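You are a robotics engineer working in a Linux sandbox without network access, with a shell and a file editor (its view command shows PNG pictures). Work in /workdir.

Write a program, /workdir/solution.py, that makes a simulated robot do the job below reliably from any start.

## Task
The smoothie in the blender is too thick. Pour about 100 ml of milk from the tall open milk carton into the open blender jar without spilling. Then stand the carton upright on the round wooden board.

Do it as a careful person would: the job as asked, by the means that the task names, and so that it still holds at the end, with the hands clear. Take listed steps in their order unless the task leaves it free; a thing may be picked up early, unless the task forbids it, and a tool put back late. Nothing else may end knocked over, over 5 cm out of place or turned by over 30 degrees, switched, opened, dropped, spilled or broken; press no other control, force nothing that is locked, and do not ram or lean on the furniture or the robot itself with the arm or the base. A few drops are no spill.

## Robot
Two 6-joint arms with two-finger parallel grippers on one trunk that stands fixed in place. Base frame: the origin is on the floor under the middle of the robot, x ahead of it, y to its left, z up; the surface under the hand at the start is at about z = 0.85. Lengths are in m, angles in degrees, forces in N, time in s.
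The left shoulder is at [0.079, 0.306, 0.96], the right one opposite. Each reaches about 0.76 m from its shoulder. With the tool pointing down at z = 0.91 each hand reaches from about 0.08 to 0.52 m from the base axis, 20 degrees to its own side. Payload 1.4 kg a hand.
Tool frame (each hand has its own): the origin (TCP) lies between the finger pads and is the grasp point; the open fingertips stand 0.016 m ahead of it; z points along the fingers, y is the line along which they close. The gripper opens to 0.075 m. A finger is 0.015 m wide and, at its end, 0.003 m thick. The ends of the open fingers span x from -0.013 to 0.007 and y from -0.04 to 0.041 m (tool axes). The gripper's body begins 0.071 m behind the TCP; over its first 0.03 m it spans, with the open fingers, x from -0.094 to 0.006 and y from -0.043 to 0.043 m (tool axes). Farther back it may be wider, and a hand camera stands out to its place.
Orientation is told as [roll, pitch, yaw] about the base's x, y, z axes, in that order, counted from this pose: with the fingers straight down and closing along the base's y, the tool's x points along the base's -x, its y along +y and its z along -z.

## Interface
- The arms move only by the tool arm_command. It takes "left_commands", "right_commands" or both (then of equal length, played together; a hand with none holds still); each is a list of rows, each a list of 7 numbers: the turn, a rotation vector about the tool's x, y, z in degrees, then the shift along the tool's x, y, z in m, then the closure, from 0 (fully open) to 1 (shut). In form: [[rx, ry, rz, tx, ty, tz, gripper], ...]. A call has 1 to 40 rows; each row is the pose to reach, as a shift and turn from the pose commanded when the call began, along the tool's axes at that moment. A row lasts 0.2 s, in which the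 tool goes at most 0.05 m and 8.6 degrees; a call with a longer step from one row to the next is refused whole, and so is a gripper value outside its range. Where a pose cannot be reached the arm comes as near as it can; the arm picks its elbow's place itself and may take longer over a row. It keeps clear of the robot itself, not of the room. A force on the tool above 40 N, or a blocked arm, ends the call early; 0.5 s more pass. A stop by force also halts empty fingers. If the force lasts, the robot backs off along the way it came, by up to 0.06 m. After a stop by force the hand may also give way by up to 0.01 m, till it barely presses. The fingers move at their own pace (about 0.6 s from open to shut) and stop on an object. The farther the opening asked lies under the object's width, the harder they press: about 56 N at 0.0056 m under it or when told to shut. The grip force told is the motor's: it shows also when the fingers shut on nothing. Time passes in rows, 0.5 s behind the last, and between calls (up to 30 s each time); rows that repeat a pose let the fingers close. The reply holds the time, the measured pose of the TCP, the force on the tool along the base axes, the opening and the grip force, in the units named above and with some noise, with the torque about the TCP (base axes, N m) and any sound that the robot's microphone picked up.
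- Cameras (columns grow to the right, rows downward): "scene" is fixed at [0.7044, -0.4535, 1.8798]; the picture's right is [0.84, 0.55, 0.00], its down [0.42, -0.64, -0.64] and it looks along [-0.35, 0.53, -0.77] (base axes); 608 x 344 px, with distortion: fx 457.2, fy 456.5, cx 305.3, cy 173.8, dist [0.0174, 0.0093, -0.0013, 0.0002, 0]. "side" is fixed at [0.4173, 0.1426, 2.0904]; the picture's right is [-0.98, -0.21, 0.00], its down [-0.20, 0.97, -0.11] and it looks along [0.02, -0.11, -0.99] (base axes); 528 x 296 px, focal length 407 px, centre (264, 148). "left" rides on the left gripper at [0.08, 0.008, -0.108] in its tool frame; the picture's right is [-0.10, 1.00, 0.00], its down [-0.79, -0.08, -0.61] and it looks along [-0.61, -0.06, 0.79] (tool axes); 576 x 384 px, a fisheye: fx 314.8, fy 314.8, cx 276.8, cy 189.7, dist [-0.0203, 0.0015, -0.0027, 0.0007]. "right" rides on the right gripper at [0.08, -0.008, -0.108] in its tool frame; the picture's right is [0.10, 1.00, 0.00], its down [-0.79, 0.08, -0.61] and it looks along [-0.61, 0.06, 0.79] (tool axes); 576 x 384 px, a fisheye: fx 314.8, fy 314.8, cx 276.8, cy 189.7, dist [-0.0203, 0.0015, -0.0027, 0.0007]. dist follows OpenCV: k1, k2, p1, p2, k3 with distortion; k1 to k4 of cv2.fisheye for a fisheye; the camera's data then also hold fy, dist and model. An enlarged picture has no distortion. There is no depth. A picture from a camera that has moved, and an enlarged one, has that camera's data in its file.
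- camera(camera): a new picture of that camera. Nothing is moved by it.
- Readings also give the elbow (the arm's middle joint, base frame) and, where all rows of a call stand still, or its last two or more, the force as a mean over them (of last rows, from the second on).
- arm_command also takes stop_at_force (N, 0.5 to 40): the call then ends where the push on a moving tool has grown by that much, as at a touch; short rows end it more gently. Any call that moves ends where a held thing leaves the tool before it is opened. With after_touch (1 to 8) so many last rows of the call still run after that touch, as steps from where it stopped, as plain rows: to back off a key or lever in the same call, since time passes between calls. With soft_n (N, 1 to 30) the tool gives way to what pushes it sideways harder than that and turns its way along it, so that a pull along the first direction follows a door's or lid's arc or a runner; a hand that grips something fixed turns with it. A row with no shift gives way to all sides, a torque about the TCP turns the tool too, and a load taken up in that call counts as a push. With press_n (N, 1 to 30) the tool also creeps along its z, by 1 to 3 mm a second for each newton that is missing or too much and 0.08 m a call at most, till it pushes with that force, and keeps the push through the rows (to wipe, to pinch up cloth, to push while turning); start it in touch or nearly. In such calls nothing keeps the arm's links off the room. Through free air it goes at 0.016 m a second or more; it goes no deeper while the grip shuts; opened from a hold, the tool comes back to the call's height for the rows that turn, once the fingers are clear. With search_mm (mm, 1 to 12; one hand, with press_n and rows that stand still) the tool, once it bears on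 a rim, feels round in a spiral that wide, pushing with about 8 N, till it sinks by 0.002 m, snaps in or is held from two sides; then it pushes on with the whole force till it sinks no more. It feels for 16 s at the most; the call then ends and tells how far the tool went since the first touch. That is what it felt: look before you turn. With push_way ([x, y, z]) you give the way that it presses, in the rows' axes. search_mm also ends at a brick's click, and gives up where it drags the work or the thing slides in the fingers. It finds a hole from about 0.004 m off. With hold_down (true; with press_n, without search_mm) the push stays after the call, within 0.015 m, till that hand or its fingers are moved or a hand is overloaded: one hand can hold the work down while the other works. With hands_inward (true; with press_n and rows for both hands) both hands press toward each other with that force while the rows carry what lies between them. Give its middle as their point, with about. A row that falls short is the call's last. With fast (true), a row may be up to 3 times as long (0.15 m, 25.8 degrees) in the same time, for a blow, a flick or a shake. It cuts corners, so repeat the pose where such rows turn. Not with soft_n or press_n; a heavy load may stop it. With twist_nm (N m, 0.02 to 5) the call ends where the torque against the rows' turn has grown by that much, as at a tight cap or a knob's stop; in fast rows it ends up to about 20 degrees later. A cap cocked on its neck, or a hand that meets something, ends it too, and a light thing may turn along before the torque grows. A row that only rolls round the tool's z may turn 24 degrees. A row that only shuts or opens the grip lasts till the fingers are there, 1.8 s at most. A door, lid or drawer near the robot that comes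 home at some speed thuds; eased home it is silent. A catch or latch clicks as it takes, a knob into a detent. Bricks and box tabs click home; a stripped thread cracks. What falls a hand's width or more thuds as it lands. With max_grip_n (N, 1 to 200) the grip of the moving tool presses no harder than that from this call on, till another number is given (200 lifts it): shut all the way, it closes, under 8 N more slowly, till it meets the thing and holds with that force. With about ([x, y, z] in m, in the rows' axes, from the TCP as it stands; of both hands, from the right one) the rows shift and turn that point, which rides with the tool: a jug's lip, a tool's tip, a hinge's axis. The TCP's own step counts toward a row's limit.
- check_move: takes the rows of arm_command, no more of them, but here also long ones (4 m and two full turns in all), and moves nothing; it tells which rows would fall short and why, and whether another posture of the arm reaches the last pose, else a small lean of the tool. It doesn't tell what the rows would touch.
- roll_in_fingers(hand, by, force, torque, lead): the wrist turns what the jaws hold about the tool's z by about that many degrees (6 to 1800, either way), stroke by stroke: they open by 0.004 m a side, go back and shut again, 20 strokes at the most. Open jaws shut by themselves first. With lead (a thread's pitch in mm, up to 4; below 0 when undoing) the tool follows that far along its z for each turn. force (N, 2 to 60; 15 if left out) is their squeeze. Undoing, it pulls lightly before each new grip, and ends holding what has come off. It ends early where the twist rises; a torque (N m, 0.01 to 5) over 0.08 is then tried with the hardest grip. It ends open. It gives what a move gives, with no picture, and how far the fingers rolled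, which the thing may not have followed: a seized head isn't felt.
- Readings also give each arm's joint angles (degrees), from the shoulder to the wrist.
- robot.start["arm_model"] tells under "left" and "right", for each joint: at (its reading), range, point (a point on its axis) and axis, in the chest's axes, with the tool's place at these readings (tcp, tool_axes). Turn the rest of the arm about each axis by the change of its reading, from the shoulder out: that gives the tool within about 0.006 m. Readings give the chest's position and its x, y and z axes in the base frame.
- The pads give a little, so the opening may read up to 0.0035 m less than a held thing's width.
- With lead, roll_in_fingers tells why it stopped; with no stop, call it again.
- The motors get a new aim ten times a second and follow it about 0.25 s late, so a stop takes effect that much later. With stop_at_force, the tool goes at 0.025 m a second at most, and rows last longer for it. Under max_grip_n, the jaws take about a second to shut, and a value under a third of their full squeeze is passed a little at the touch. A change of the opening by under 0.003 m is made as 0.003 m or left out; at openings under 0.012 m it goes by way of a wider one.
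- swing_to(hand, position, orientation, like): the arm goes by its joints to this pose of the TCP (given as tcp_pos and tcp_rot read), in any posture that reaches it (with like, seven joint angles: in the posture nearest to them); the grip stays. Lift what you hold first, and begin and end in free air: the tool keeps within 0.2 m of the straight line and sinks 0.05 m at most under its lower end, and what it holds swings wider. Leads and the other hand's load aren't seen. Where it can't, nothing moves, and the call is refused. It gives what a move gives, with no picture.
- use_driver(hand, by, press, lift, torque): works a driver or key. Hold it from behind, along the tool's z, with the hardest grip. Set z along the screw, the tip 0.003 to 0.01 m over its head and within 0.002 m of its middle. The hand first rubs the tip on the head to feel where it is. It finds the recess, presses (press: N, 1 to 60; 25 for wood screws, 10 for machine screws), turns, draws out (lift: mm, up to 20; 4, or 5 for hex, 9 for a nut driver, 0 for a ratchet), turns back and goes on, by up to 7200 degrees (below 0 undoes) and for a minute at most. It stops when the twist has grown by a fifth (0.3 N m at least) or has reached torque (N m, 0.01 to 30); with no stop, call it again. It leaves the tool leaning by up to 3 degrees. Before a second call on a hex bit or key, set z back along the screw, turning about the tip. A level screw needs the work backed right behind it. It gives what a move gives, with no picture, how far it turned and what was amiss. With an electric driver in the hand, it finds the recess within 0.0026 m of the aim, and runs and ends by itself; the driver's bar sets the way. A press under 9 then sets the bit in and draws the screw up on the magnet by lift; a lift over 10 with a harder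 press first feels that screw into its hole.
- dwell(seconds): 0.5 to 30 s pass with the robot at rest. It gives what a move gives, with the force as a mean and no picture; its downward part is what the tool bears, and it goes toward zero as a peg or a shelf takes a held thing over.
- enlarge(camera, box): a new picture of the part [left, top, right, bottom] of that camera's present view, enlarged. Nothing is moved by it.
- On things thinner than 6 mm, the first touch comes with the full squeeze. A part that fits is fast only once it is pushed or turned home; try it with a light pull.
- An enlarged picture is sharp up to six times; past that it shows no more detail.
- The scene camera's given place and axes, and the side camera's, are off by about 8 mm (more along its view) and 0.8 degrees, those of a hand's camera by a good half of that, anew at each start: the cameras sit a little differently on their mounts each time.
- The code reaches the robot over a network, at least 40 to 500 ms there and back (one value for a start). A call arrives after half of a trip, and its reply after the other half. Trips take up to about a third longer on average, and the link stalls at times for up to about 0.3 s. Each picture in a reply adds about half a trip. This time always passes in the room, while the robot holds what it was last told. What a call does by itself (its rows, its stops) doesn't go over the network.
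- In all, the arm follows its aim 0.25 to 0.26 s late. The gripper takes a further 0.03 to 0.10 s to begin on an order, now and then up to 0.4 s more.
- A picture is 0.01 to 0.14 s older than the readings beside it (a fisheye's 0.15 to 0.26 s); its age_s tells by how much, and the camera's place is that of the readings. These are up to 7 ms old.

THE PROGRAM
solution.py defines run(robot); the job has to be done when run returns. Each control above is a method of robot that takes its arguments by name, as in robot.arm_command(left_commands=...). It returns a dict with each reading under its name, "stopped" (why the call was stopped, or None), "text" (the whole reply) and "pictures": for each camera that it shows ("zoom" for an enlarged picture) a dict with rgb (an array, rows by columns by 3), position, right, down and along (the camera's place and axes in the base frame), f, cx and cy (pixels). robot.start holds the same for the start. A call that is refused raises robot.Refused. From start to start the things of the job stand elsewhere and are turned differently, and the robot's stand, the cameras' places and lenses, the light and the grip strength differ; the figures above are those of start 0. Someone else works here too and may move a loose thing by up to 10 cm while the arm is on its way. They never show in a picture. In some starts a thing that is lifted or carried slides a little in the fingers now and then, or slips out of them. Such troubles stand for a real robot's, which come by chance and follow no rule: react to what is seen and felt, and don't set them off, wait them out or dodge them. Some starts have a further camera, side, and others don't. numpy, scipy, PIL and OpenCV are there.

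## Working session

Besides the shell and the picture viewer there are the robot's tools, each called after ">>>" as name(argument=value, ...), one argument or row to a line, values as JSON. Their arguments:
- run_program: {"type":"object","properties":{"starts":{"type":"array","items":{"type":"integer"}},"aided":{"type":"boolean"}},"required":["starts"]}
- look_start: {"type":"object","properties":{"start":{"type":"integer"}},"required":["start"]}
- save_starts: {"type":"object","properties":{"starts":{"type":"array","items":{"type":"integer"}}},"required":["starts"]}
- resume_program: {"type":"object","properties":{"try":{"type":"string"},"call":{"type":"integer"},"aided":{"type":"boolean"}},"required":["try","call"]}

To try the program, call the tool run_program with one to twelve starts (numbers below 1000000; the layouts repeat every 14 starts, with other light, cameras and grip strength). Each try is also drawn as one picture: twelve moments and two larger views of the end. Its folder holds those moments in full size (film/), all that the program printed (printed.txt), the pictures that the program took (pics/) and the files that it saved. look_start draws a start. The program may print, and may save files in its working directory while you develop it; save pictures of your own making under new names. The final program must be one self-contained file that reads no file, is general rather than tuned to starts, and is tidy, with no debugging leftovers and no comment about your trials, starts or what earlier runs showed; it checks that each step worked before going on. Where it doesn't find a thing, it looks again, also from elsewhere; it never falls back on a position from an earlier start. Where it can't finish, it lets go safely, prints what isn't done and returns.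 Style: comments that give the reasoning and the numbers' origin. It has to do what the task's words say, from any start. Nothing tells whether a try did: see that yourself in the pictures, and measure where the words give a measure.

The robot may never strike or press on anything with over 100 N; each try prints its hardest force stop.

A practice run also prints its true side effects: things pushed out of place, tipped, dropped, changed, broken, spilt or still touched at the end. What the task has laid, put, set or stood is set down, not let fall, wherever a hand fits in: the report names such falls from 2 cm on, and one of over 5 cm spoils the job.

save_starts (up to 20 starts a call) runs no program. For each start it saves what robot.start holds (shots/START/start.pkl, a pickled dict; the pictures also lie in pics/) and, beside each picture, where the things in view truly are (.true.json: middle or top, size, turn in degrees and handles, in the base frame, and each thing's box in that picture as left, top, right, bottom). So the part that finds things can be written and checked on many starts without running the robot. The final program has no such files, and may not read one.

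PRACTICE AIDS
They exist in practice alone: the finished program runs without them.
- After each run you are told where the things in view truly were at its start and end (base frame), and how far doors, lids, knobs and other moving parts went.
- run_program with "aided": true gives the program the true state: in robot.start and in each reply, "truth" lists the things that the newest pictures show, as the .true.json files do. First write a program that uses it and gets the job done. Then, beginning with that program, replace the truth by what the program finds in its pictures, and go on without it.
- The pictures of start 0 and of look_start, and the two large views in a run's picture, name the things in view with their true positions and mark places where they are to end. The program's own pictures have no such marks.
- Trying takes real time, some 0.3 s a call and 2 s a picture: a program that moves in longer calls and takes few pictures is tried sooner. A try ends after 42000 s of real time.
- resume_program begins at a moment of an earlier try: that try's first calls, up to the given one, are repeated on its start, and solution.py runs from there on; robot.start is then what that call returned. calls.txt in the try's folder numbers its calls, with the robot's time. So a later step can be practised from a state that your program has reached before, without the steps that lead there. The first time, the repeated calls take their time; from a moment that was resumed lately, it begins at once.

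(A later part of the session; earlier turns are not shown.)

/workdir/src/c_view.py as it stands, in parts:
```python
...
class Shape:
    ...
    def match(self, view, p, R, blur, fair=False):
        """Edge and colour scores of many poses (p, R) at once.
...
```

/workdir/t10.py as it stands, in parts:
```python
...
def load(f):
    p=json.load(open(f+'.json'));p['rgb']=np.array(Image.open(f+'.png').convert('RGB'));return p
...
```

```bash
cd /workdir && cat src/g_job.py
```

```text
# ---------------------------------------------------------------- the job

WANTED = 100            # ml
CLOSE_ENOUGH = 10       # ml; about the least that one more tip of the carton adds
ATTEMPTS = 6
GRASP_PITCH = 12        # degrees; keeps the hand camera, which hangs below, off the table
GRIP_FORCE = 21         # N; the jaws give 3 less. The carton slips under 10 and dents over 26.
BETWEEN_FINGERS = [150, 0, 410, 310]    # that part of the hand camera's picture

# The spout's way to the jar's middle, by the carton's tilt. The carton's underside keeps
# 3 cm from the rim. The spout is inside the rim from 52 degrees on, where a carton that is
# 95 % full starts to run, and then goes on to the middle, because slow milk creeps back
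# along the carton before it drips. A little spin about the carton's own axis lowers the
# wrist, which then reaches farther.
WAY_TILT = (0, 30, 45, 52, 60, 75, 90, 105)
WAY_BACK = (0.19, 0.14, 0.10, 0.055, 0.02, 0.008, 0.008, 0.008)
WAY_UP = (0.11, 0.11, 0.10, 0.10, 0.103, 0.079, 0.062, 0.05)
WAY_SPIN = (0, -5, -10, -10, -10, -10, -10, -10)


def upright(pose, height):
    return Pose([*pose.p[:2], height], rot(Z, bearing(pose.R[:, 0])))


def level_length(v):
    return np.hypot(v[0], v[1])


class Job:
    """The right hand works the carton; the left one only carries a camera."""

    def __init__(self, robot):
        self.robot = robot
        self.arm, self.eye = Arm(robot, "right"), Arm(robot, "left")
        self.room_cameras = [name for name in ("scene", "side") if name in robot.start["pictures"]]
        self.held = None            # the carton's pose in the tool frame
        self.picked_at = None       # where the carton stood
        self.wrist_error = None     # degrees of pitch and roll that the readings miss
        self.jar = None             # in the frame of the right arm's readings
        self.way = None             # the frame of the spout's way, within the jar's
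        self.tilt = None            # set while the carton is on that way
        self.first_volume = None
        self.poured = 0.0
        self.pour_over = self.on_board = False

    # ---- finding

    def spot(self, thing, view):
        for found in candidates(thing, view):
            if found.edge >= thing.least_edge and found.colour >= thing.least_colour:
                return upright(found.pose, thing.height)
        return None

    def room_views(self):
        for name in self.room_cameras:
            yield View(self.robot.camera(camera=name)["pictures"][name])

    def all_views(self):
        """The room's cameras, the left hand's from two places, and the room's again."""
        yield from self.room_views()
        for heading, pitch, height in ((-15, 66, 0.13), (-40, 50, 0.19)):
            self.park(self.eye, heading, pitch, height)
            view = self.eye.look()
            self.park(self.eye)
            yield view
        yield from self.room_views()

    def find(self, *things):
        """Where the things stand now, all by one picture."""
        for view in self.all_views():
            places = [self.spot(thing, view) for thing in things]
            if all(places):
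                return places
        raise Trouble(f"no camera shows the {' and the '.join(t.name for t in things)} standing")

    # ---- free moves

    def rise(self, arm, carton):
        """Up from the table, edging away from the carton if it stands close by."""
        start = arm.goal.p
        goal = np.r_[start[:2], 1.13]
        if carton and abs(goal[1] - carton.p[1]) < 0.15:
            goal[1] = carton.p[1] + 0.15 * np.sign(goal[1] - carton.p[1])
        heading = bearing(goal - arm.base)
        for point in ([*goal[:2], (start[2] + goal[2]) / 2], goal):
            # The fingers point as far down as the wrist allows, so the hand stays slim.
            poses = [Pose(point, tool_axes(heading, pitch)) for pitch in range(90, 0, -1)]
            arm.swing(max(poses, key=lambda pose: min(arm.room(pose), 1.5)))

    def park(self, arm, heading=None, pitch=55, height=0.19):
        """Folded over the shoulder, short of the table and out of the cameras' way."""
        if heading is None:
            heading = 10 if arm is self.arm else 30
        arm.swing(Pose(arm.base + 0.18 * toward(heading) + height * Z, tool_axes(heading, pitch)))

    def prepare(self):
        carton = self.spot(THE_CARTON, View(self.robot.start["pictures"]["scene"]))
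        for arm in (self.arm, self.eye):
            self.rise(arm, carton)
            self.park(arm)

    def standing(self, point):
        """The tool's pose at point that holds the carton plumb, with the wrist straight."""
        pitch, roll = self.wrist_error
        plumb = rot(Z, bearing(point - self.arm.base)) @ rot(Y, -pitch)
        return Pose(point, plumb @ self.held.R.T @ rot(Z, -roll))

    def carry(self, point):
        """Drawn in to 0.4 m from the shoulder, the carton passes between blender and trunk."""
        arm = self.arm
        stops = [end - max(0, level_length(end - arm.base) - 0.4) * toward(bearing(end - arm.base))
                 for end in (arm.goal.p, point)]
        if np.linalg.norm(point - arm.goal.p) < 0.12:
            stops = []
        for stop in stops:
            if min(np.linalg.norm(stop - end) for end in (arm.goal.p, point)) > 0.05:
                arm.swing(self.standing(stop), speed=0.15)
        arm.swing(self.standing(point), speed=0.15)

    # ---- taking the carton

    def sight_carton(self, guess, box, shift, turn, least_colour=-1):
        found = fit(CARTON, self.arm.look(box), guess, shift, turn, draws=4000 if box else 12000)
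        # Something else is being taken for the carton if it is far beyond what was allowed for.
        distance, angle = guess.gap(found.pose)
        if (found.edge < 0.33 or found.colour < least_colour
                or distance > 5 * np.max(shift) or angle > 5 * np.max(turn)):
            raise Trouble("the carton isn't where it was")
        return found.pose

    def stand_off(self, carton, back, up, pitch, least=0.06):
        """A tool pose in the carton's frame, less far back if the shoulder is in the way."""
        stand = Pose((-back, 0, up), tool_axes(0, pitch))
        while -stand.p[0] > least and not self.arm.free(carton @ stand.shifted(-0.01 * X)):
            stand = stand.shifted(0.01 * X)
        return stand

    def approach(self):
        """Bring the open fingers round the carton at half its height; returns its pose.

        The room's cameras and the readings disagree by up to 3 cm and 6 degrees, so the
        hand camera takes over as soon as it faces the carton."""
        arm = self.arm
        carton, = self.find(THE_CARTON)
        for _ in range(3):
            quarters = round((bearing(carton.p - arm.base) - bearing(carton.R[:, 0])) / 90)
            facing = carton @ Pose(R=rot(Z, 90 * quarters))
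            arm.swing(facing @ self.stand_off(facing, 0.165, 0.065, 42))
            carton = self.sight_carton(facing, None, 0.02, (3, 3, 5), least_colour=0.5)
            distance, angle = facing.gap(carton)
            if distance < 0.03 and angle < 8:
                break
        arm.steer(carton @ self.stand_off(carton, 0.09, 0.03, 22), speed=0.1)
        carton = self.sight_carton(carton, BETWEEN_FINGERS, 0.005, (1.2, 1.2, 0.7))
        # The open fingers clear the carton by 4.5 mm a side, so they are centred anew at
        # each step. Its ends are out of sight from here on: height and yaw are kept.
        for back in (0.065, 0.03, 0):
            stand = self.stand_off(carton, back, 0, GRASP_PITCH)
            for _ in range(4):
                arm.steer(carton @ stand, speed=0.1 if back > 0.05 else 0.05)
                carton = self.sight_carton(carton, BETWEEN_FINGERS, (0.004, 0.004, 0), (1, 1, 0))
                tool = carton.inv() @ arm.read
                askew = np.abs(turn_of(tool.R @ stand.R.T)[[0, 2]]).max()
                if abs(tool.p[1]) < 0.0015 and abs(tool.p[0] - stand.p[0]) < 0.006 and askew < 1.5:
                    break
        return carton

    def pick_up(self):
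        arm = self.arm
        carton = self.approach()
        self.held, self.picked_at = arm.read.inv() @ carton, carton.p
        # The carton stands plumb, so its seeming lean is the wrist's error.
        lean = np.cross([toward(arm.q[0] + 90), arm.read.R[:, 2]], carton.R[:, 2]).T[:2]
        self.wrist_error = np.degrees(np.linalg.lstsq(lean, -carton.R[:2, 2], rcond=0.2)[0])
        arm.grip(1.0, max_grip_n=GRIP_FORCE)
        self.check_hold()
        # The weight is first guessed (a carton two thirds full), then taken from the sag.
        arm.move(arm.goal.shifted(0.03 * Z), speed=0.06, load=0.7)
        for _ in range(3):
            arm.move(arm.goal.shifted(0.028 * Z), speed=0.06, load=arm.weigh())
        self.check_hold()

    def check_hold(self):
        """See how the carton sits in the fingers now; it may have shifted or swung."""
        arm = self.arm
        if abs(arm.width - 2 * CARTON_HALF) > 0.007:
            raise Trouble("the carton isn't squarely between the fingers")
        carton = self.sight_carton(arm.read @ self.held, BETWEEN_FINGERS, (0.007, 0.002, 0), (0.5, 4, 0))
        self.held = arm.read.inv() @ carton
        tool = self.held.inv()
        if abs(tool.p[0]) > 0.02 or tool.gap(Pose(R=tool_axes(0, GRASP_PITCH)))[1] > 9:
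            raise Trouble("the carton has swung round in the fingers")

    def check_slide(self, gauge):
        """The other hand's camera sees the carton's ends, and so how far it has slid down.

        The jar, which both hands see, ties their frames together."""
        guess = gauge.jar @ self.jar.inv() @ self.arm.read @ self.held
        found = fit(CARTON, self.eye.look(), guess, (0.02, 0.01, 0.03), (2, 2, 3), 0.5, draws=12000)
        if found.edge < 0.25 or found.colour < 0.3:
            raise Trouble("the left camera doesn't see the carton in the right hand")
        self.held = self.held @ Pose((guess.inv() @ found.pose.p) * Z)
        if abs(self.held.inv().p[2]) > 0.03:
            raise Trouble("the carton has slid down in the fingers")

    # ---- pouring

    def beside(self, place):
        """From here the hand camera sees the whole jar past the carton and the finger:
        0.19 m ahead, 0.26 m to the left and with its rim 0.08 m higher."""
        out = place.p - self.arm.base
        aside = np.arcsin(min(0.26 / level_length(out), 1))
        reach = level_length(out) * np.cos(aside) - 0.19
        return self.arm.base + reach * toward(bearing(out) - np.degrees(aside)) + (out[2] - 0.08) * Z

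    def carton_at(self, tilt):
        """The carton's pose in the jar's frame at that point of the spout's way."""
        back, up, spin = (np.interp(tilt, WAY_TILT, way) for way in (WAY_BACK, WAY_UP, WAY_SPIN))
        R = rot(Y, tilt) @ rot(Z, spin - 90)
        return self.way @ Pose((-back, 0, up) - R @ SPOUT, R)

    def tip(self, tilt, spin=25, **options):
        """Along the spout's way to a new tilt, joining the way if the hand is off it."""
        first = self.tilt

        def tool(t):
            return self.jar @ self.carton_at(first + t * (tilt - first)) @ self.held.inv()

        off = tool(0).inv() @ self.arm.goal
        self.arm.follow(lambda t: tool(t) @ off.blend(Pose(), t), 0.12, spin, **options)
        self.tilt = tilt

    def leave_jar(self):
        if self.tilt is not None:
            self.tip(0)
            self.arm.move(self.standing(self.beside(self.jar)), speed=0.12)
            self.tilt = None

    def line_up(self, gauge):
        """Shift the carton till the gauge's camera sees the spout where it belongs."""
        for _ in range(4):
            gauge.look()
            miss = gauge.spout_miss(self.carton_at(self.tilt))
            if np.linalg.norm(miss) < 0.01:
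                return
            if np.linalg.norm(miss) > 0.045:
                break
            self.jar = self.jar.shifted(-miss)
            self.tip(self.tilt)
        raise Trouble("the spout won't come over the jar")

    def cut_off(self, gauge):
        """Tip back, which stops the milk at once, and read the level when it is calm."""
        self.tip(max(self.tilt - 12, 55), spin=40)
        self.robot.dwell(seconds=1.5)
        gauge.look()
        self.poured = gauge.volume() - self.first_volume

    def let_flow(self, gauge, keep):
        """Tip on step by step till the jar is about to have enough. Returns the ml/s.

        The steps go by keep, the millilitres that the carton could keep at its tilt,
        since a degree frees 5 ml from a full carton but 30 ml from a half-full one."""
        times, amounts, flow, started = [], [], 0.0, None
        while keep > KEPT[0]:
            self.tip(tilt_to_keep(keep), rest=0)
            gauge.look()
            if np.linalg.norm(gauge.spout_miss(self.carton_at(self.tilt))) > 0.025:
                raise Trouble("the spout has strayed from the jar's middle")
            times.append(self.arm.time)
            amounts.append(gauge.volume() - self.first_volume)
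            if len(times) > 2:
                # Waves put a reading up to 12 ml off; a line through five evens that out.
                flow, amount = np.polyfit(np.subtract(times[-5:], times[-1]), amounts[-5:], 1)
                flow = np.clip(flow, 0.1, 20)
                # The picture's age and the way over the network take 0.6 of a round; the
                # arm's lag, the tipping back and the milk's fall take 0.7 s more.
                round_time = np.median(np.diff(times[-5:]))
                left = (WANTED - amount) / flow - 0.6 * round_time - 0.7
                if left < 0.8 * round_time:
                    time.sleep(max(left, 0))
                    break
                if started is None and amount - amounts[0] > 20:
                    started = keep
                if started is not None and started - keep > 2 * WANTED:
                    break       # much more is let go than is seen to arrive: read it when calm
            keep -= np.clip(30 - 2 * flow, 0, 25)       # settles at about 9 ml/s
        return flow

    def dose(self, gauge, keep):
        """Pour what is wanted, and make up a shortfall with short timed tips."""
        try:
            flow = max(self.let_flow(gauge, keep), 7)
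            tilt = self.tilt
        finally:
            self.cut_off(gauge)
        for _ in range(4):
            missing = WANTED - self.poured
            if missing < CLOSE_ENOUGH:
                break
            # The milk runs for about a second even if the carton is tipped back at once.
            self.tip(tilt, spin=12, rest=int(np.clip(missing / flow - 1, 0, 4) / ROW_TIME))
            self.cut_off(gauge)
            tilt += 0.7

    def pour(self):
        arm = self.arm
        place, = self.find(THE_JAR)
        self.carry(self.beside(place))
        milk = 1000 * arm.weigh()
        gauge = Gauge(self.eye, place)
        if self.first_volume is None:
            self.first_volume = gauge.volume()
        self.poured = gauge.volume() - self.first_volume
        if WANTED - self.poured >= CLOSE_ENOUGH:
            self.check_hold()
            self.jar = sight_jar(arm, place)
            self.check_slide(gauge)
            # Tipping 72 degrees to the left of the arm's line is a roll of the wrist, and
            # puts the spout farthest out: 0.70 m, of which 3 cm are kept for corrections.
            out = self.jar.p - arm.base
            short = np.clip(level_length(out) - 0.67, 0, 0.025)
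            self.way = Pose(-short * toward(bearing(out)), rot(Z, bearing(out) + 72))
            self.tilt = 0
            self.tip(0)
            for tilt in (45, 60):
                self.tip(tilt)
                self.line_up(gauge)
            self.dose(gauge, min(milk + 40, kept_at(62)))
        self.pour_over = True
        self.leave_jar()

    # ---- putting it down

    def set_down(self):
        """Lower the carton till it stops following, hand its weight over and let go.

        The arm gives 8 mm a newton, so its own sag tells a touch better than its force."""
        arm = self.arm
        heights = [arm.read.p[2]]
        # The first two steps go into turning the joints' friction round.
        while len(heights) < 5 or heights[-3] - heights[-1] > 0.008:
            if arm.goal.p[2] < TABLE + CARTON_TOP - 0.07:
                raise Trouble("the carton meets nothing to stand on")
            arm.move(arm.goal.shifted(-0.01 * Z), speed=0.04)
            heights.append(arm.read.p[2])
        arm.move(Pose(arm.read.p, arm.goal.R), speed=0.06, load=0.0, trim=np.zeros(6))
        if arm.weigh() > 0.2:
            arm.settle(arm.weigh())
            raise Trouble("the carton still hangs in the hand")
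        self.let_go()

    def let_go(self):
        """Open, draw straight back till the fingers are clear, and park."""
        arm = self.arm
        if arm.closure:
            arm.grip(0.0)
        if arm.goal.R[2, 2] > -0.6:     # pitched under 37 degrees, so it is out by the carton
            frame = Pose(arm.goal.p, rot(Z, bearing(arm.goal.R[:, 2])))
            clear = frame @ self.stand_off(frame, 0.065, 0.005, GRASP_PITCH, least=0.01)
            arm.move(Pose(clear.p, arm.goal.R), speed=0.05, load=0.0)
            arm.move(frame @ self.stand_off(frame, 0.15, 0.08, 42, least=0.01))
        self.park(arm)

    def place_on_board(self):
        self.park(self.eye)
        board, = self.find(THE_BOARD)
        for _ in range(3):
            self.check_hold()
            # 6 cm of air allow for the readings' error and for some more sliding.
            self.carry(board.p + (CARTON_TOP + self.held.inv().p[2] + 0.06) * Z)
            before, (board,) = board, self.find(THE_BOARD)
            if before.gap(board)[0] < 0.03:
                self.set_down()
                return
        raise Trouble("the board doesn't stay in one place")

    def check_end(self):
        raised = THE_CARTON._replace(height=THE_CARTON.height + BOARD_HEIGHT)
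        carton, board = self.find(raised, THE_BOARD)
        if level_length(carton.p - board.p) > BOARD_RADIUS - np.sqrt(2) * CARTON_HALF:
            raise Trouble("the carton doesn't stand wholly on the board")
        self.on_board = True

    # ---- the whole

    def work(self):
        self.pick_up()
        if not self.pour_over:
            self.pour()
        self.place_on_board()
        self.check_end()

    def recover(self):
        """Put the carton back where it was taken and park, so that the work can start over."""
        arm = self.arm
        self.leave_jar()
        self.park(self.eye)
        if not arm.bearing_load():
            self.let_go()
            return
        if level_length(arm.goal.p - self.picked_at) > 0.03:
            self.carry(np.r_[self.picked_at[:2], max(arm.goal.p[2], self.picked_at[2] + 0.12)])
        self.set_down()

    def attempt(self, step):
        try:
            step()
        except (Trouble, self.robot.Refused) as trouble:
            print(f"Trouble: {trouble}.")
            return False
        return True


def run(robot):
    job = Job(robot)
    job.attempt(job.prepare)
    for _ in range(ATTEMPTS):
        if job.attempt(job.work):
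            break
        if not any(job.attempt(job.recover) for _ in range(2)):
            job.attempt(job.set_down if job.arm.bearing_load() else job.let_go)
            break
    print(f"About {job.poured:.0f} ml of milk went into the jar.")
    if abs(job.poured - WANTED) > 2 * CLOSE_ENOUGH:
        print(f"Not done: that isn't the {WANTED} ml asked for.")
    if not job.on_board:
        print("Not done: the carton isn't seen to stand on the board.")
```

View /workdir/start0/pics/000_scene.png

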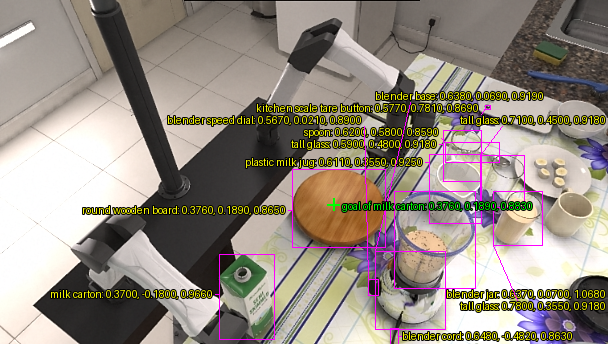

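```bash
cd /workdir && cat dev.py slip.py sp.py pm.py mont.py summ.py; ls runs shots; python3 - <<'E'
import json,glob
for s in range(14):
    f=glob.glob(f'shots/{s}/pics/*scene*.true.json')[0]
    d=json.load(open(f))
    if s==0: print(d)
    th=d if isinstance(d,list) else d.get('things')
    print(s,[(t['name'][:9],[round(x,2) for x in (t.get('centre') or t.get('top'))[:2]]) for t in th])
E
```

```text
import glob,pickle,json,time,sys
for _f in sorted(glob.glob('/workdir/src/*.py')): exec(compile(open(_f).read(),_f,'exec'))
from mont import mont
np.set_printoptions(precision=4,suppress=True,linewidth=170)
def readpose(d,h): return Pose(d[h+'_tcp_pos'],Rotation.from_euler('xyz',d[h+'_tcp_rot'],degrees=True).as_matrix()@np.diag([-1.,1,-1]))
def draw(view,shape,pose,im=None,col=(255,0,0)):
    if im is None: im=view.rgb.astype(np.uint8).copy()
    eye=pose.inv()@view.pose.p
    seen=(((eye-shape.points)*shape.faces).sum(2)>=0).any(0)
    for u,v in view.pixels(pose@shape.points[seen]):
        if abs(u)+abs(v)<1e4: cv2.circle(im,(int(u*16),int(v*16)),12,col,-1,cv2.LINE_AA,4)
    return im
def mk(x):
    rgb=x['rgb'] if 'rgb' in x else cv2.imdecode(x['png'],1)
    return View(dict(rgb=rgb,position=x['p'],right=x['R'][:,0],down=x['R'][:,1],along=x['R'][:,2],f=x['f'][0],fy=x['f'][1],cx=x['c'][0],cy=x['c'][1]))
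def gauge_of(x):
    g=Gauge.__new__(Gauge);g.view=mk(x);g.jar=Pose(x['jp'],x['jR']);return g
import re,sys,numpy as np
for run in sys.argv[1:]:
    print('\n==',run);last=None;out=[]
    for l in open(f'runs/{run}/printed.txt'):
        m=re.match(r'\s+t (\S+) right \[(.*?)\] q .* F \[(.*?)\] w (\S+).*TRUE (\[.*?\]) (\d+)',l)
        if l.startswith('Trouble'):out.append('!!')
        if l.startswith('> ') and l.split()[1] in('pick_up','pour','set_down','place_on_board','line_up'):out.append('\n'*(l.split()[1]=='pick_up')+l.split()[1])
        if m and 0.005<float(m[4])<0.072:
            p=np.array(m[2].split(),float);c=eval(m[5]);dz=round((c[2]-p[2])*1e3)
            if last is None or abs(dz-last)>2 or out[-1] in('\npick_up','pour'):out.append('[%s h%d dz%d t%s]'%(m[1],round((c[2]-.966)*1e3),dz,m[6]));last=dz
    print(' '.join(out))
import re,sys,numpy as np
J={0:(.637,.07),4:(.637,.02),6:(.637,.02),7:(.637,.07),8:(.687,-.08),9:(.687,-.08)}
for run in sys.argv[1:]:
    j=np.array(J.get(int(run.split('start')[1])%14,(.637,-.03)));az=np.arctan2(j[1]+.3,j[0]-.06)+np.radians(72);d=np.array([np.cos(az),np.sin(az)]);e=np.array([-d[1],d[0]])
    for l in open(f'runs/{run}/printed.txt'):
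        m=re.match(r'\s+t (\S+) right .*TRUE (\[.*?\]) (\d+)',l)
        if m:c=np.array(eval(m[2]));t=np.radians(int(m[3]))
        if l.startswith('DRY') or l.startswith('> let_flow'):
            s=c[:2]+.1165*np.sin(t)*d-j
            print(run,'tilt %.0f back %.0f short %.0f up %.0f'%(np.degrees(t),-s@d*1e3,s@e*1e3,(c[2]+.1165*np.cos(t)-1.162)*1e3),l.strip()[:18])
import pickle,sys,cv2,numpy as np
r=pickle.load(open('runs/%s/rec.pkl'%sys.argv[1],'rb'))
ims=[]
for i in map(int,sys.argv[2:]):
    im=np.ascontiguousarray(cv2.imdecode(r[i]['png'],1)[::-1,::-1,::-1][:460,150:430]);cv2.putText(im,str(r[i]['t']),(2,14),0,.5,(0,0,255));ims.append(im)
cv2.imwrite('pics/m2.png',np.hstack(ims));print(len(r))
import sys
from PIL import Image, ImageDraw
def mont(files,out,cols=2,w=None):
    ims=[Image.open(f).convert('RGB') if isinstance(f,str) else Image.fromarray(f) for f in files]
    if w: ims=[i.resize((w,int(i.height*w/i.width)),Image.LANCZOS) for i in ims]
    W=max(i.width for i in ims);H=max(i.height for i in ims)
    M=Image.new('RGB',(W*cols,H*((len(ims)+cols-1)//cols)))
    for k,i in enumerate(ims):
        M.paste(i,((k%cols)*W,(k//cols)*H))
        if isinstance(files[k],str): ImageDraw.Draw(M).text(((k%cols)*W+2,(k//cols)*H+2),'/'.join(files[k].split('/')[1::2]),fill=(255,0,0))
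    M.save(out)
if __name__=='__main__':
    mont(sys.argv[4:],sys.argv[1],int(sys.argv[2]),int(sys.argv[3]) or None)
import pickle,json,glob,sys,os
import numpy as np
for s in sorted(int(x) for x in os.listdir('shots')):
    d=pickle.load(open(f'shots/{s}/start.pkl','rb'))
    T={}
    for f in glob.glob(f'shots/{s}/pics/*.true.json'):
        for t in json.load(open(f))['things']: T[(t['name'],tuple(t['centre']))]=t
    print('==',s,list(d['pictures']),d['left_tcp_pos'],d['right_tcp_pos'],d['chest position'], d['arm_model']['left']['point'][0])
    for c in ('scene','side'):
        if c in d['pictures']:
            p=d['pictures'][c]; print('   cam',c,p['position'],p['along'],p['f'],p['rgb'].shape)
    p=d['pictures']['left'];print('   hand',p['f'],p['rgb'].shape,p.get('model'))
    for (n,c),t in T.items():
        if n in('milk carton','blender jar','round wooden board'): print('  ',n,c,t['size'],t['yaw'],t['foot_top_z'],t.get('handles',''))
    print('   others',sorted(set(n for n,c in T if n not in('milk carton','blender jar','round wooden board'))))
runs:
002_start1
002_start5
003_start1
003_start5
004_start0
004_start2
004_start5
004_start8
005_start0
005_start1
005_start11
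005_start12
005_start3
005_start4
005_start6
005_start8
006_start5
007_start5
008_start0
008_start4
008_start8
008_start9
009_start8
010_start0
011_start4
012_start10
012_start3
012_start4
012_start7
012_start8
012_start9

shots:
0
1
10
11
12
13
14
15
16
17
18
19
2
3
4
5
6
7
8
9
{'time_s': 0.0, 'things': [{'name': 'milk carton', 'centre': [0.37, -0.18, 0.966], 'size': [0.069, 0.069, 0.233], 'yaw': 84.0, 'tilt': 0, 'foot_top_z': [0.85, 1.083], 'box': [219, 254, 274, 339]}, {'name': 'blender jar', 'centre': [0.637, 0.07, 1.068], 'size': [0.14, 0.14, 0.188], 'yaw': -90.0, 'tilt': 0, 'foot_top_z': [0.974, 1.162], 'box': [394, 191, 475, 288]}, {'name': 'round wooden board', 'centre': [0.376, 0.189, 0.865], 'size': [0.247, 0.247, 0.03], 'yaw': -84.0, 'tilt': 0, 'foot_top_z': [0.85, 0.88], 'box': [292, 169, 385, 247]}, {'name': 'tall glass', 'centre': [0.59, 0.48, 0.918], 'size': [0.078, 0.076, 0.135], 'yaw': -90.0, 'tilt': 0, 'foot_top_z': [0.85, 0.985], 'box': [443, 130, 481, 181]}, {'name': 'plastic milk jug', 'centre': [0.611, 0.355, 0.925], 'size': [0.162, 0.103, 0.15], 'yaw': 120.0, 'tilt': 0, 'foot_top_z': [0.85, 1.0], 'handles': [[0.575, 0.418, 0.94]], 'box': [429, 154, 481, 223]}, {'name': 'blender cord', 'centre': [0.648, -0.482, 0.863], 'corners': [[0.652, -0.019, 0.861], [0.652, -0.019, 0.861], [0.63, -0.847, 0.976], [0.63, -0.847, 0.976]], 'top_z': 0.99, 'box': [390, 328, 398, 347]}, {'name': 'spoon', 'centre': [0.62, 0.58, 0.859], 'size': [0.189, 0.039, 0.018], 'yaw': 4.0, 'tilt': 0, 'foot_top_z': [0.85, 0.868], 'handles': [[0.594, 0.578, 0.858]], 'box': [445, 142, 499, 162]}, {'name': 'tall glass', 'centre': [0.71, 0.45, 0.918], 'size': [0.078, 0.076, 0.135], 'yaw': -90.0, 'tilt': 0, 'foot_top_z': [0.85, 0.985], 'box': [480, 155, 524, 207]}, {'name': 'blender speed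 dial', 'centre': [0.567, 0.021, 0.89], 'handles': [[0.563, 0.018, 0.89]], 'moves': 'turns', 'axis': [0.83, 0.56, 0.0], 'pivot': [0.573, 0.025, 0.89], 'now': 0.0, 'shut_open': [0.0, 100.0], 'box': [368, 279, 378, 295]}, {'name': 'tall glass', 'centre': [0.78, 0.355, 0.918], 'size': [0.078, 0.076, 0.135], 'yaw': -90.0, 'tilt': 0, 'foot_top_z': [0.85, 0.985], 'box': [493, 191, 542, 245]}, {'name': 'microwave door', 'centre': [0.801, -0.331, 0.984], 'handles': [[0.749, -0.466, 0.984]], 'moves': 'turns', 'axis': [0.0, 0.0, -1.0], 'pivot': [0.787, -0.169, 0.978], 'now': 0.0, 'shut_open': [0.0, 100.0]}, {'name': 'kitchen scale tare button', 'centre': [0.577, 0.781, 0.869], 'handles': [[0.577, 0.781, 0.871]], 'moves': 'slides', 'axis': [0.0, 0.0, -1.0], 'now': -0.0, 'shut_open': [0.0, 0.002], 'box': [485, 105, 490, 109]}, {'name': 'blender base', 'centre': [0.638, 0.069, 0.919], 'size': [0.153, 0.153, 0.138], 'yaw': -90.0, 'tilt': 0, 'foot_top_z': [0.85, 0.988], 'box': [375, 251, 445, 329]}]}
0 [('milk cart', [0.37, -0.18]), ('blender j', [0.64, 0.07]), ('round woo', [0.38, 0.19]), ('tall glas', [0.59, 0.48]), ('plastic m', [0.61, 0.35]), ('blender c', [0.65, -0.48]), ('spoon', [0.62, 0.58]), ('tall glas', [0.71, 0.45]), ('blender s', [0.57, 0.02]), ('tall glas', [0.78, 0.35]), ('microwave', [0.8, -0.33]), ('kitchen s', [0.58, 0.78]), ('blender b', [0.64, 0.07])]
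1 [('milk cart', [0.41, -0.19]), ('blender j', [0.64, -0.03]), ('round woo', [0.37, 0.26]), ('blender s', [0.57, -0.08]), ('tall glas', [0.59, 0.38]), ('top drawe', [0.51, 0.55]), ('kitchen s', [0.58, 0.68]), ('plastic m', [0.61, 0.26]), ('blender b', [0.64, -0.03])]
2 [('milk cart', [0.48, -0.27]), ('blender j', [0.64, -0.03]), ('round woo', [0.41, 0.15]), ('tall glas', [0.59, 0.38]), ('plastic m', [0.61, 0.26]), ('blender c', [0.65, -0.58]), ('top drawe', [0.51, 0.55]), ('blender s', [0.57, -0.08]), ('spoon', [0.62, 0.48]), ('tall glas', [0.71, 0.35]), ('right cup', [0.31, -0.35]), ('second dr', [0.51, 0.55]), ('microwave', [0.8, -0.43])]
3 [('milk cart', [0.48, -0.24]), ('blender j', [0.64, -0.03]), ('round woo', [0.38, 0.15]), ('tall glas', [0.59, 0.38]), ('top drawe', [0.51, 0.55]), ('spoon', [0.62, 0.48]), ('plastic m', [0.61, 0.26]), ('tall glas', [0.71, 0.35]), ('kitchen s', [0.58, 0.68]), ('blender s', [0.57, -0.08]), ('second dr', [0.51, 0.55]), ('right cup', [0.31, -0.35]), ('frozen ba', [0.79, 0.53]), ('blender b', [0.64, -0.03]), ('tall glas', [0.78, 0.26]), ('frozen ba', [0.8, 0.5])]
4 [('milk cart', [0.37, -0.2]), ('blender j', [0.64, 0.02]), ('round woo', [0.41, 0.2]), ('tall glas', [0.59, 0.43]), ('plastic m', [0.61, 0.3]), ('top drawe', [0.51, 0.6]), ('spoon', [0.62, 0.53]), ('blender s', [0.57, -0.03]), ('tall glas', [0.71, 0.4]), ('blender c', [0.65, -0.53]), ('second dr', [0.51, 0.6]), ('kitchen s', [0.58, 0.73]), ('blender b', [0.64, 0.02]), ('tall glas', [0.78, 0.3]), ('right cup', [0.31, -0.3]), ('microwave', [0.8, -0.38])]
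5 [('milk cart', [0.48, -0.14]), ('blender j', [0.64, -0.03]), ('round woo', [0.41, 0.15]), ('blender s', [0.57, -0.08]), ('tall glas', [0.59, 0.38]), ('plastic m', [0.61, 0.26]), ('top drawe', [0.51, 0.55]), ('blender b', [0.64, -0.03]), ('blender c', [0.65, -0.58]), ('spoon', [0.62, 0.48]), ('tall glas', [0.71, 0.35]), ('right cup', [0.31, -0.35]), ('second dr', [0.51, 0.55]), ('microwave', [0.8, -0.43])]
6 [('milk cart', [0.51, -0.26]), ('blender j', [0.64, 0.02]), ('round woo', [0.41, 0.2]), ('tall glas', [0.59, 0.43]), ('plastic m', [0.61, 0.3]), ('top drawe', [0.51, 0.6]), ('spoon', [0.62, 0.53]), ('tall glas', [0.71, 0.4]), ('second dr', [0.51, 0.6]), ('blender s', [0.57, -0.03]), ('kitchen s', [0.58, 0.73]), ('right cup', [0.31, -0.3]), ('tall glas', [0.78, 0.3]), ('blender c', [0.65, -0.53]), ('frozen ba', [0.79, 0.58]), ('frozen ba', [0.8, 0.55])]
7 [('milk cart', [0.4, -0.16]), ('blender j', [0.64, 0.07]), ('round woo', [0.41, 0.25]), ('blender c', [0.65, -0.48]), ('tall glas', [0.59, 0.48]), ('plastic m', [0.61, 0.35]), ('blender s', [0.57, 0.02]), ('top drawe', [0.51, 0.65]), ('spoon', [0.62, 0.58]), ('microwave', [0.8, -0.33]), ('right cup', [0.31, -0.25]), ('tall glas', [0.71, 0.45]), ('blender b', [0.64, 0.07])]
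8 [('milk cart', [0.42, -0.22]), ('blender j', [0.69, -0.08]), ('round woo', [0.43, 0.18]), ('blender s', [0.62, -0.13]), ('blender b', [0.69, -0.08]), ('tall glas', [0.64, 0.33]), ('top drawe', [0.56, 0.5]), ('plastic m', [0.66, 0.2]), ('blender c', [0.7, -0.63]), ('microwave', [0.85, -0.48]), ('lid', [0.87, -0.12]), ('spoon', [0.67, 0.43]), ('second dr', [0.56, 0.5]), ('right cup', [0.36, -0.4])]
9 [('milk cart', [0.46, -0.16]), ('blender j', [0.69, -0.08]), ('round woo', [0.42, 0.05]), ('tall glas', [0.64, 0.33]), ('blender s', [0.62, -0.13]), ('plastic m', [0.66, 0.2]), ('top drawe', [0.56, 0.5]), ('spoon', [0.67, 0.43]), ('blender b', [0.69, -0.08]), ('tall glas', [0.76, 0.3]), ('second dr', [0.56, 0.5]), ('kitchen s', [0.63, 0.63]), ('right cup', [0.36, -0.4]), ('tall glas', [0.83, 0.2]), ('blender c', [0.7, -0.63])]
10 [('milk cart', [0.5, -0.09]), ('blender j', [0.64, -0.03]), ('round woo', [0.38, 0.2]), ('tall glas', [0.59, 0.38]), ('top drawe', [0.51, 0.55]), ('blender s', [0.57, -0.08]), ('spoon', [0.62, 0.48]), ('plastic m', [0.61, 0.26]), ('tall glas', [0.71, 0.35]), ('kitchen s', [0.58, 0.68]), ('second dr', [0.51, 0.55]), ('blender b', [0.64, -0.03]), ('blender c', [0.65, -0.58]), ('right cup', [0.31, -0.35]), ('frozen ba', [0.79, 0.53]), ('tall glas', [0.78, 0.26])]
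11 [('milk cart', [0.42, -0.09]), ('blender j', [0.64, -0.03]), ('round woo', [0.37, 0.13]), ('tall glas', [0.59, 0.38]), ('plastic m', [0.61, 0.26]), ('blender s', [0.57, -0.08]), ('spoon', [0.62, 0.48]), ('tall glas', [0.71, 0.35]), ('top drawe', [0.51, 0.55]), ('blender b', [0.64, -0.03]), ('blender c', [0.65, -0.58]), ('tall glas', [0.78, 0.26]), ('second dr', [0.51, 0.55]), ('right cup', [0.31, -0.35]), ('kitchen s', [0.58, 0.68]), ('microwave', [0.8, -0.43])]
12 [('milk cart', [0.45, -0.13]), ('blender j', [0.64, -0.03]), ('round woo', [0.41, 0.15]), ('blender s', [0.57, -0.08]), ('tall glas', [0.59, 0.38]), ('plastic m', [0.61, 0.26]), ('top drawe', [0.51, 0.55]), ('blender b', [0.64, -0.03]), ('blender c', [0.65, -0.58]), ('spoon', [0.62, 0.48]), ('tall glas', [0.71, 0.35]), ('right cup', [0.31, -0.35]), ('second dr', [0.51, 0.55]), ('microwave', [0.8, -0.43])]
13 [('milk cart', [0.49, -0.22]), ('blender j', [0.64, -0.03]), ('round woo', [0.38, 0.14]), ('tall glas', [0.59, 0.38]), ('plastic m', [0.61, 0.26]), ('blender s', [0.57, -0.08]), ('top drawe', [0.51, 0.55]), ('spoon', [0.62, 0.48]), ('right cup', [0.31, -0.35]), ('tall glas', [0.71, 0.35]), ('blender b', [0.64, -0.03]), ('second dr', [0.51, 0.55]), ('blender c', [0.65, -0.58])]
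```

```bash
cd /workdir && cat > e1.py <<'E'
import re,sys,numpy as np
for run in sys.argv[1:]:
    print('==',run);last=None
    for l in open(f'runs/{run}/printed.txt'):
        m=re.match(r'\s+t (\S+) right \[(.*?)\] q .* F \[(.*?)\] w (\S+).*TRUE (\[.*?\]) (\d+)',l)
        if m: last=(np.array(m[2].split(),float),np.array(eval(m[5])),m[6])
        if l.startswith(('= wrist','= held','= spout')) or 'sight_jar' in l:
            print('  ',' '.join(l.split())[:70],'| read',last[0],'true-read',((last[1]-last[0])*1e3).round(),last[2])
E
python3 e1.py 012_start3 012_start4 012_start7 012_start8 | cut -c1-150; python3 sp.py 012_start3 012_start4 012_start7 012_start8
```

```text
== 012_start3
   = held [-2.973 -0.763 -2.425] [0.011 0.587 0.353] | read [ 0.481 -0.245  0.946] true-read [ 0.  0. 20.] 0
   = held [-5.965 -0.833 -3.348] [-0.066 -2.124 0.371] | read [ 0.483 -0.244  1.052] true-read [-1.  0. 19.] 1
   = wrist [-1.529 2.198] | read [ 0.483 -0.244  1.052] true-read [-1.  0. 19.] 1
   FIT 13 sight_jar e0.62 c0.85 [-15.6 15.3 10.7] [-1. -2.2 0. ] | read [ 0.461 -0.301  1.081] true-read [-1.  0. 19.] 1
   FIT 14 sight_jar e0.50 c0.82 [0.8 4.6 1.3] [-0.1 -0.3 -0. ] | read [ 0.461 -0.301  1.081] true-read [-1.  0. 19.] 1
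   = held [-4.193 -0.547 -4.745] [-0.29 0.138 0.531] | read [ 0.461 -0.301  1.081] true-read [-1.  0. 19.] 1
   FIT 16 sight_jar e0.63 c0.80 [-19.8 16.6 -24.5] [-2.4 0.5 -0. ] | read [ 0.461 -0.301  1.081] true-read [-1.  0. 19.] 1
   = held [-4.193 -0.547 -2.786] [-0.29 0.138 0.531] | read [ 0.461 -0.301  1.081] true-read [-1.  0. 19.] 1
   = spout_miss [-0.008 -0.004 0.002] t 64.0 | read [ 0.65  -0.215  1.167] true-read [-4. 10. 12.] 44
   = spout_miss [-0.008 -0.007 -0.003] t 66.2 | read [ 0.642 -0.157  1.19 ] true-read [-5. 13.  7.] 59
   = spout_miss [-0.003 0. 0.004] t 67.6 | read [ 0.649 -0.152  1.197] true-read [-5. 13.  8.] 58
   = held [-3.724 -0.526 -4.266] [-0.308 0.622 0.577] | read [ 0.46  -0.286  1.06 ] true-read [ 0.  1. 18.] 1
== 012_start4
   = held [-8.467 -1.7 -4.871] [ 0.472 -1.98 -0.244] | read [ 0.362 -0.203  0.963] true-read [7. 1. 4.] 0
   = held [-7.306 -1.643 -4.49 ] [ 0.515 3.689 -0.294] | read [ 0.363 -0.203  1.071] true-read [ 5.  2. -1.] 4
   = wrist [2.799 1.837] | read [ 0.363 -0.203  1.071] true-read [ 5.  2. -1.] 4
   FIT 10 sight_jar e0.61 c0.96 [-10.8 -14.4 -0.5] [ 0.5 -1.6 -0. ] | read [ 0.478 -0.249  1.073] true-read [ 4.  2. -1.] 1
   FIT 11 sight_jar e0.50 c0.85 [-0.5 1.6 1.9] [0. 0.3 0. ] | read [ 0.478 -0.249  1.073] true-read [ 4.  2. -1.] 1
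   = held [-3.425 -2.335 -3.587] [ 0.914 6.531 -0.482] | read [ 0.478 -0.249  1.073] true-read [ 4.  2. -1.] 1
   FIT 13 sight_jar e0.61 c0.80 [ -6.7 -17.4 3.7] [-1.4 -2.5 0. ] | read [ 0.478 -0.249  1.073] true-read [ 4.  2. -1.] 1
   = held [-3.425 -2.335 4.249] [ 0.914 6.531 -0.482] | read [ 0.478 -0.249  1.073] true-read [ 4.  2. -1.] 1
   = spout_miss [ 0.001 -0. -0.003] t 56.5 | read [ 0.664 -0.167  1.184] true-read [11.  6. -6.] 44
   = spout_miss [ 0.002 0. -0.002] t 58.6 | read [ 0.65  -0.107  1.211] true-read [11.  9. -6.] 60
   = held [ 4.37 -3.39 3.755] [ 0.519 8.734 -0.649] | read [ 0.471 -0.262  1.081] true-read [ 5.  2. -1.] 2
== 012_start7
   = held [-5.323 -0.309 -1.077] [-0.162 0.41 0.095] | read [ 0.387 -0.16   0.966] true-read [ 9. -2.  1.] 0
   = held [-5.752 -0.558 -1.07 ] [-0.349 2.858 0.157] | read [ 0.389 -0.158  1.079] true-read [ 8. -1. -3.] 1
   = wrist [ 2.004 -1.858] | read [ 0.389 -0.158  1.079] true-read [ 8. -1. -3.] 1
   FIT 13 sight_jar e0.53 c0.94 [ 8. -19.3 -1.1] [ 1.6 -2.8 -0. ] | read [ 0.488 -0.208  1.079] true-read [ 6.  1. -4.] 2
   FIT 14 sight_jar e0.49 c0.84 [-0. 2.2 2.8] [-0.2 -0.3 0. ] | read [ 0.488 -0.208  1.079] true-read [ 6.  1. -4.] 2
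   = held [-6.245 -0.214 -0.786] [-0.307 1.129 0.146] | read [ 0.488 -0.208  1.079] true-read [ 6.  1. -4.] 2
   FIT 16 sight_jar e0.58 c0.73 [ 15. -27.6 19.2] [ 2. -2.6 -0. ] | read [ 0.488 -0.208  1.079] true-read [ 6.  1. -4.] 2
   = held [-6.245 -0.214 6.158] [-0.307 1.129 0.146] | read [ 0.488 -0.208  1.079] true-read [ 6.  1. -4.] 2
   = spout_miss [-0.011 -0.002 0.012] t 72.7 | read [ 0.663 -0.128  1.204] true-read [11.  6. -6.] 45
   = spout_miss [ 0.004 -0.001 -0.01 ] t 74.5 | read [ 0.674 -0.124  1.181] true-read [11.  7. -7.] 45
   = spout_miss [0.001 0.001 0. ] t 76.4 | read [ 0.673 -0.123  1.192] true-read [11.  6. -7.] 45
   = spout_miss [-0.002 0.002 0.007] t 79.0 | read [ 0.656 -0.066  1.226] true-read [12.  9. -7.] 60
   = held [-4.607 -0.453 5.421] [0.008 3.102 0.251] | read [ 0.502 -0.226  1.098] true-read [ 6.  2. -4.] 1
== 012_start8
   = held [-4.202 -0.388 -2.884] [0.362 0.009 0.202] | read [ 0.411 -0.213  0.961] true-read [13. -5.  6.] 0
   = held [-3.681 -0.59 -3.58 ] [0.35 1.414 0.363] | read [ 0.415 -0.21   1.071] true-read [13. -4.  1.] 1
   = wrist [5.989 2.924] | read [ 0.415 -0.21   1.071] true-read [13. -4.  1.] 1
   FIT 12 sight_jar e0.57 c0.90 [-7.8 12.5 5.5] [-1.8 -0.9 0. ] | read [ 0.482 -0.333  1.078] true-read [12.  2. -5.] 2
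   FIT 13 sight_jar e0.49 c0.79 [2.2 3.7 0.8] [0.5 0.1 0. ] | read [ 0.482 -0.333  1.078] true-read [12.  2. -5.] 2
   = held [-3.629 -0.548 -3.607] [0.323 1.484 0.446] | read [ 0.482 -0.333  1.078] true-read [12.  2. -5.] 2
   FIT 15 sight_jar e0.64 c0.77 [-29.4 8.5 23.2] [-1.5 -5. 0. ] | read [ 0.482 -0.333  1.078] true-read [12.  2. -5.] 2
   = held [-3.629 -0.548 -4.06 ] [0.323 1.484 0.446] | read [ 0.482 -0.333  1.078] true-read [12.  2. -5.] 2
   = spout_miss [-0.007 0.003 0.017] t 60.4 | read [ 0.664 -0.27   1.209] true-read [ 18.  11. -10.] 44
   = spout_miss [0.001 0.001 0.002] t 61.9 | read [ 0.671 -0.271  1.192] true-read [ 18.  14. -11.] 44
   = spout_miss [ 0. -0.002 -0.004] t 64.0 | read [ 0.667 -0.213  1.214] true-read [ 20.  15. -13.] 60
   = held [-4.451 -0.46 -5.049] [-0.26 0.184 0.545] | read [ 0.467 -0.328  1.084] true-read [13.  1. -9.] 2
012_start3 tilt 58 back 10 short 6 up 105 DRY keep 800.56401
012_start4 tilt 60 back 20 short -1 up 101 DRY keep 854.28486
012_start7 tilt 60 back 30 short 2 up 115 DRY keep 806.31502
012_start8 tilt 60 back 17 short 3 up 97 DRY keep 755.57871
```

```bash
cd /workdir && python3 slip.py 012_start9 012_start10 012_start8 008_start8 008_start9 | cut -c1-900
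```

```text
== 012_start9

pick_up [37.2 h1 dz3 t0] [40.7 h19 dz0 t1] [45.6 h1 dz-130 t0] !! 
pick_up [83.0 h1 dz4 t0] [86.9 h1 dz-48 t0] [88.7 h1 dz-51 t1] pour [97.3 h43 dz-57 t1] !! set_down [125.3 h1 dz-54 t1] 
pick_up [154.0 h1 dz-2 t0] [158.5 h1 dz-83 t1] [163.4 h2 dz-87 t4] pour [167.2 h2 dz-85 t3] !! 
pick_up [209.6 h0 dz-3 t0] [213.6 h17 dz-8 t2] [217.8 h68 dz-14 t2] pour [222.1 h99 dz-14 t1] line_up line_up !! [248.5 h175 dz-17 t2] [252.5 h102 dz-14 t3] set_down [273.5 h1 dz-17 t2] [277.2 h1 dz-14 t1] 
pick_up [307.2 h1 dz-4 t0] [311.3 h15 dz-10 t4] [314.8 h64 dz-16 t3] pour [318.9 h96 dz-15 t1] line_up [339.9 h238 dz-11 t60] line_up [345.5 h163 dz-26 t1] [349.4 h94 dz-23 t2] place_on_board [360.5 h59 dz-39 t1] [362.5 h47 dz-46 t2] set_down [370.9 h32 dz-43 t2]

== 012_start10

pick_up [32.1 h0 dz4 t0] [35.5 h14 dz0 t1] pour [43.7 h111 dz-1 t1] [47.2 h-82 dz-267 t90] !! set_down !! 
pick_up !! 
pick_up !! 
pick_up !! 
pick_up !! 
pick_up !!

== 012_start8

pick_up [34.4 h1 dz6 t0] [37.2 h24 dz1 t0] pour [45.2 h107 dz-5 t2] [60.4 h233 dz-10 t44] line_up [64.0 h235 dz-13 t60] line_up [69.0 h168 dz-8 t3] place_on_board [83.1 h69 dz-11 t1] set_down

== 008_start8

pick_up [32.1 h1 dz2 t0] [35.6 h1 dz-40 t0] pour [40.9 h30 dz-47 t7] !!

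== 008_start9

pick_up [35.4 h1 dz7 t0] [39.3 h1 dz-44 t0] [41.2 h1 dz-47 t1] pour [45.5 h16 dz-48 t7] !!
```

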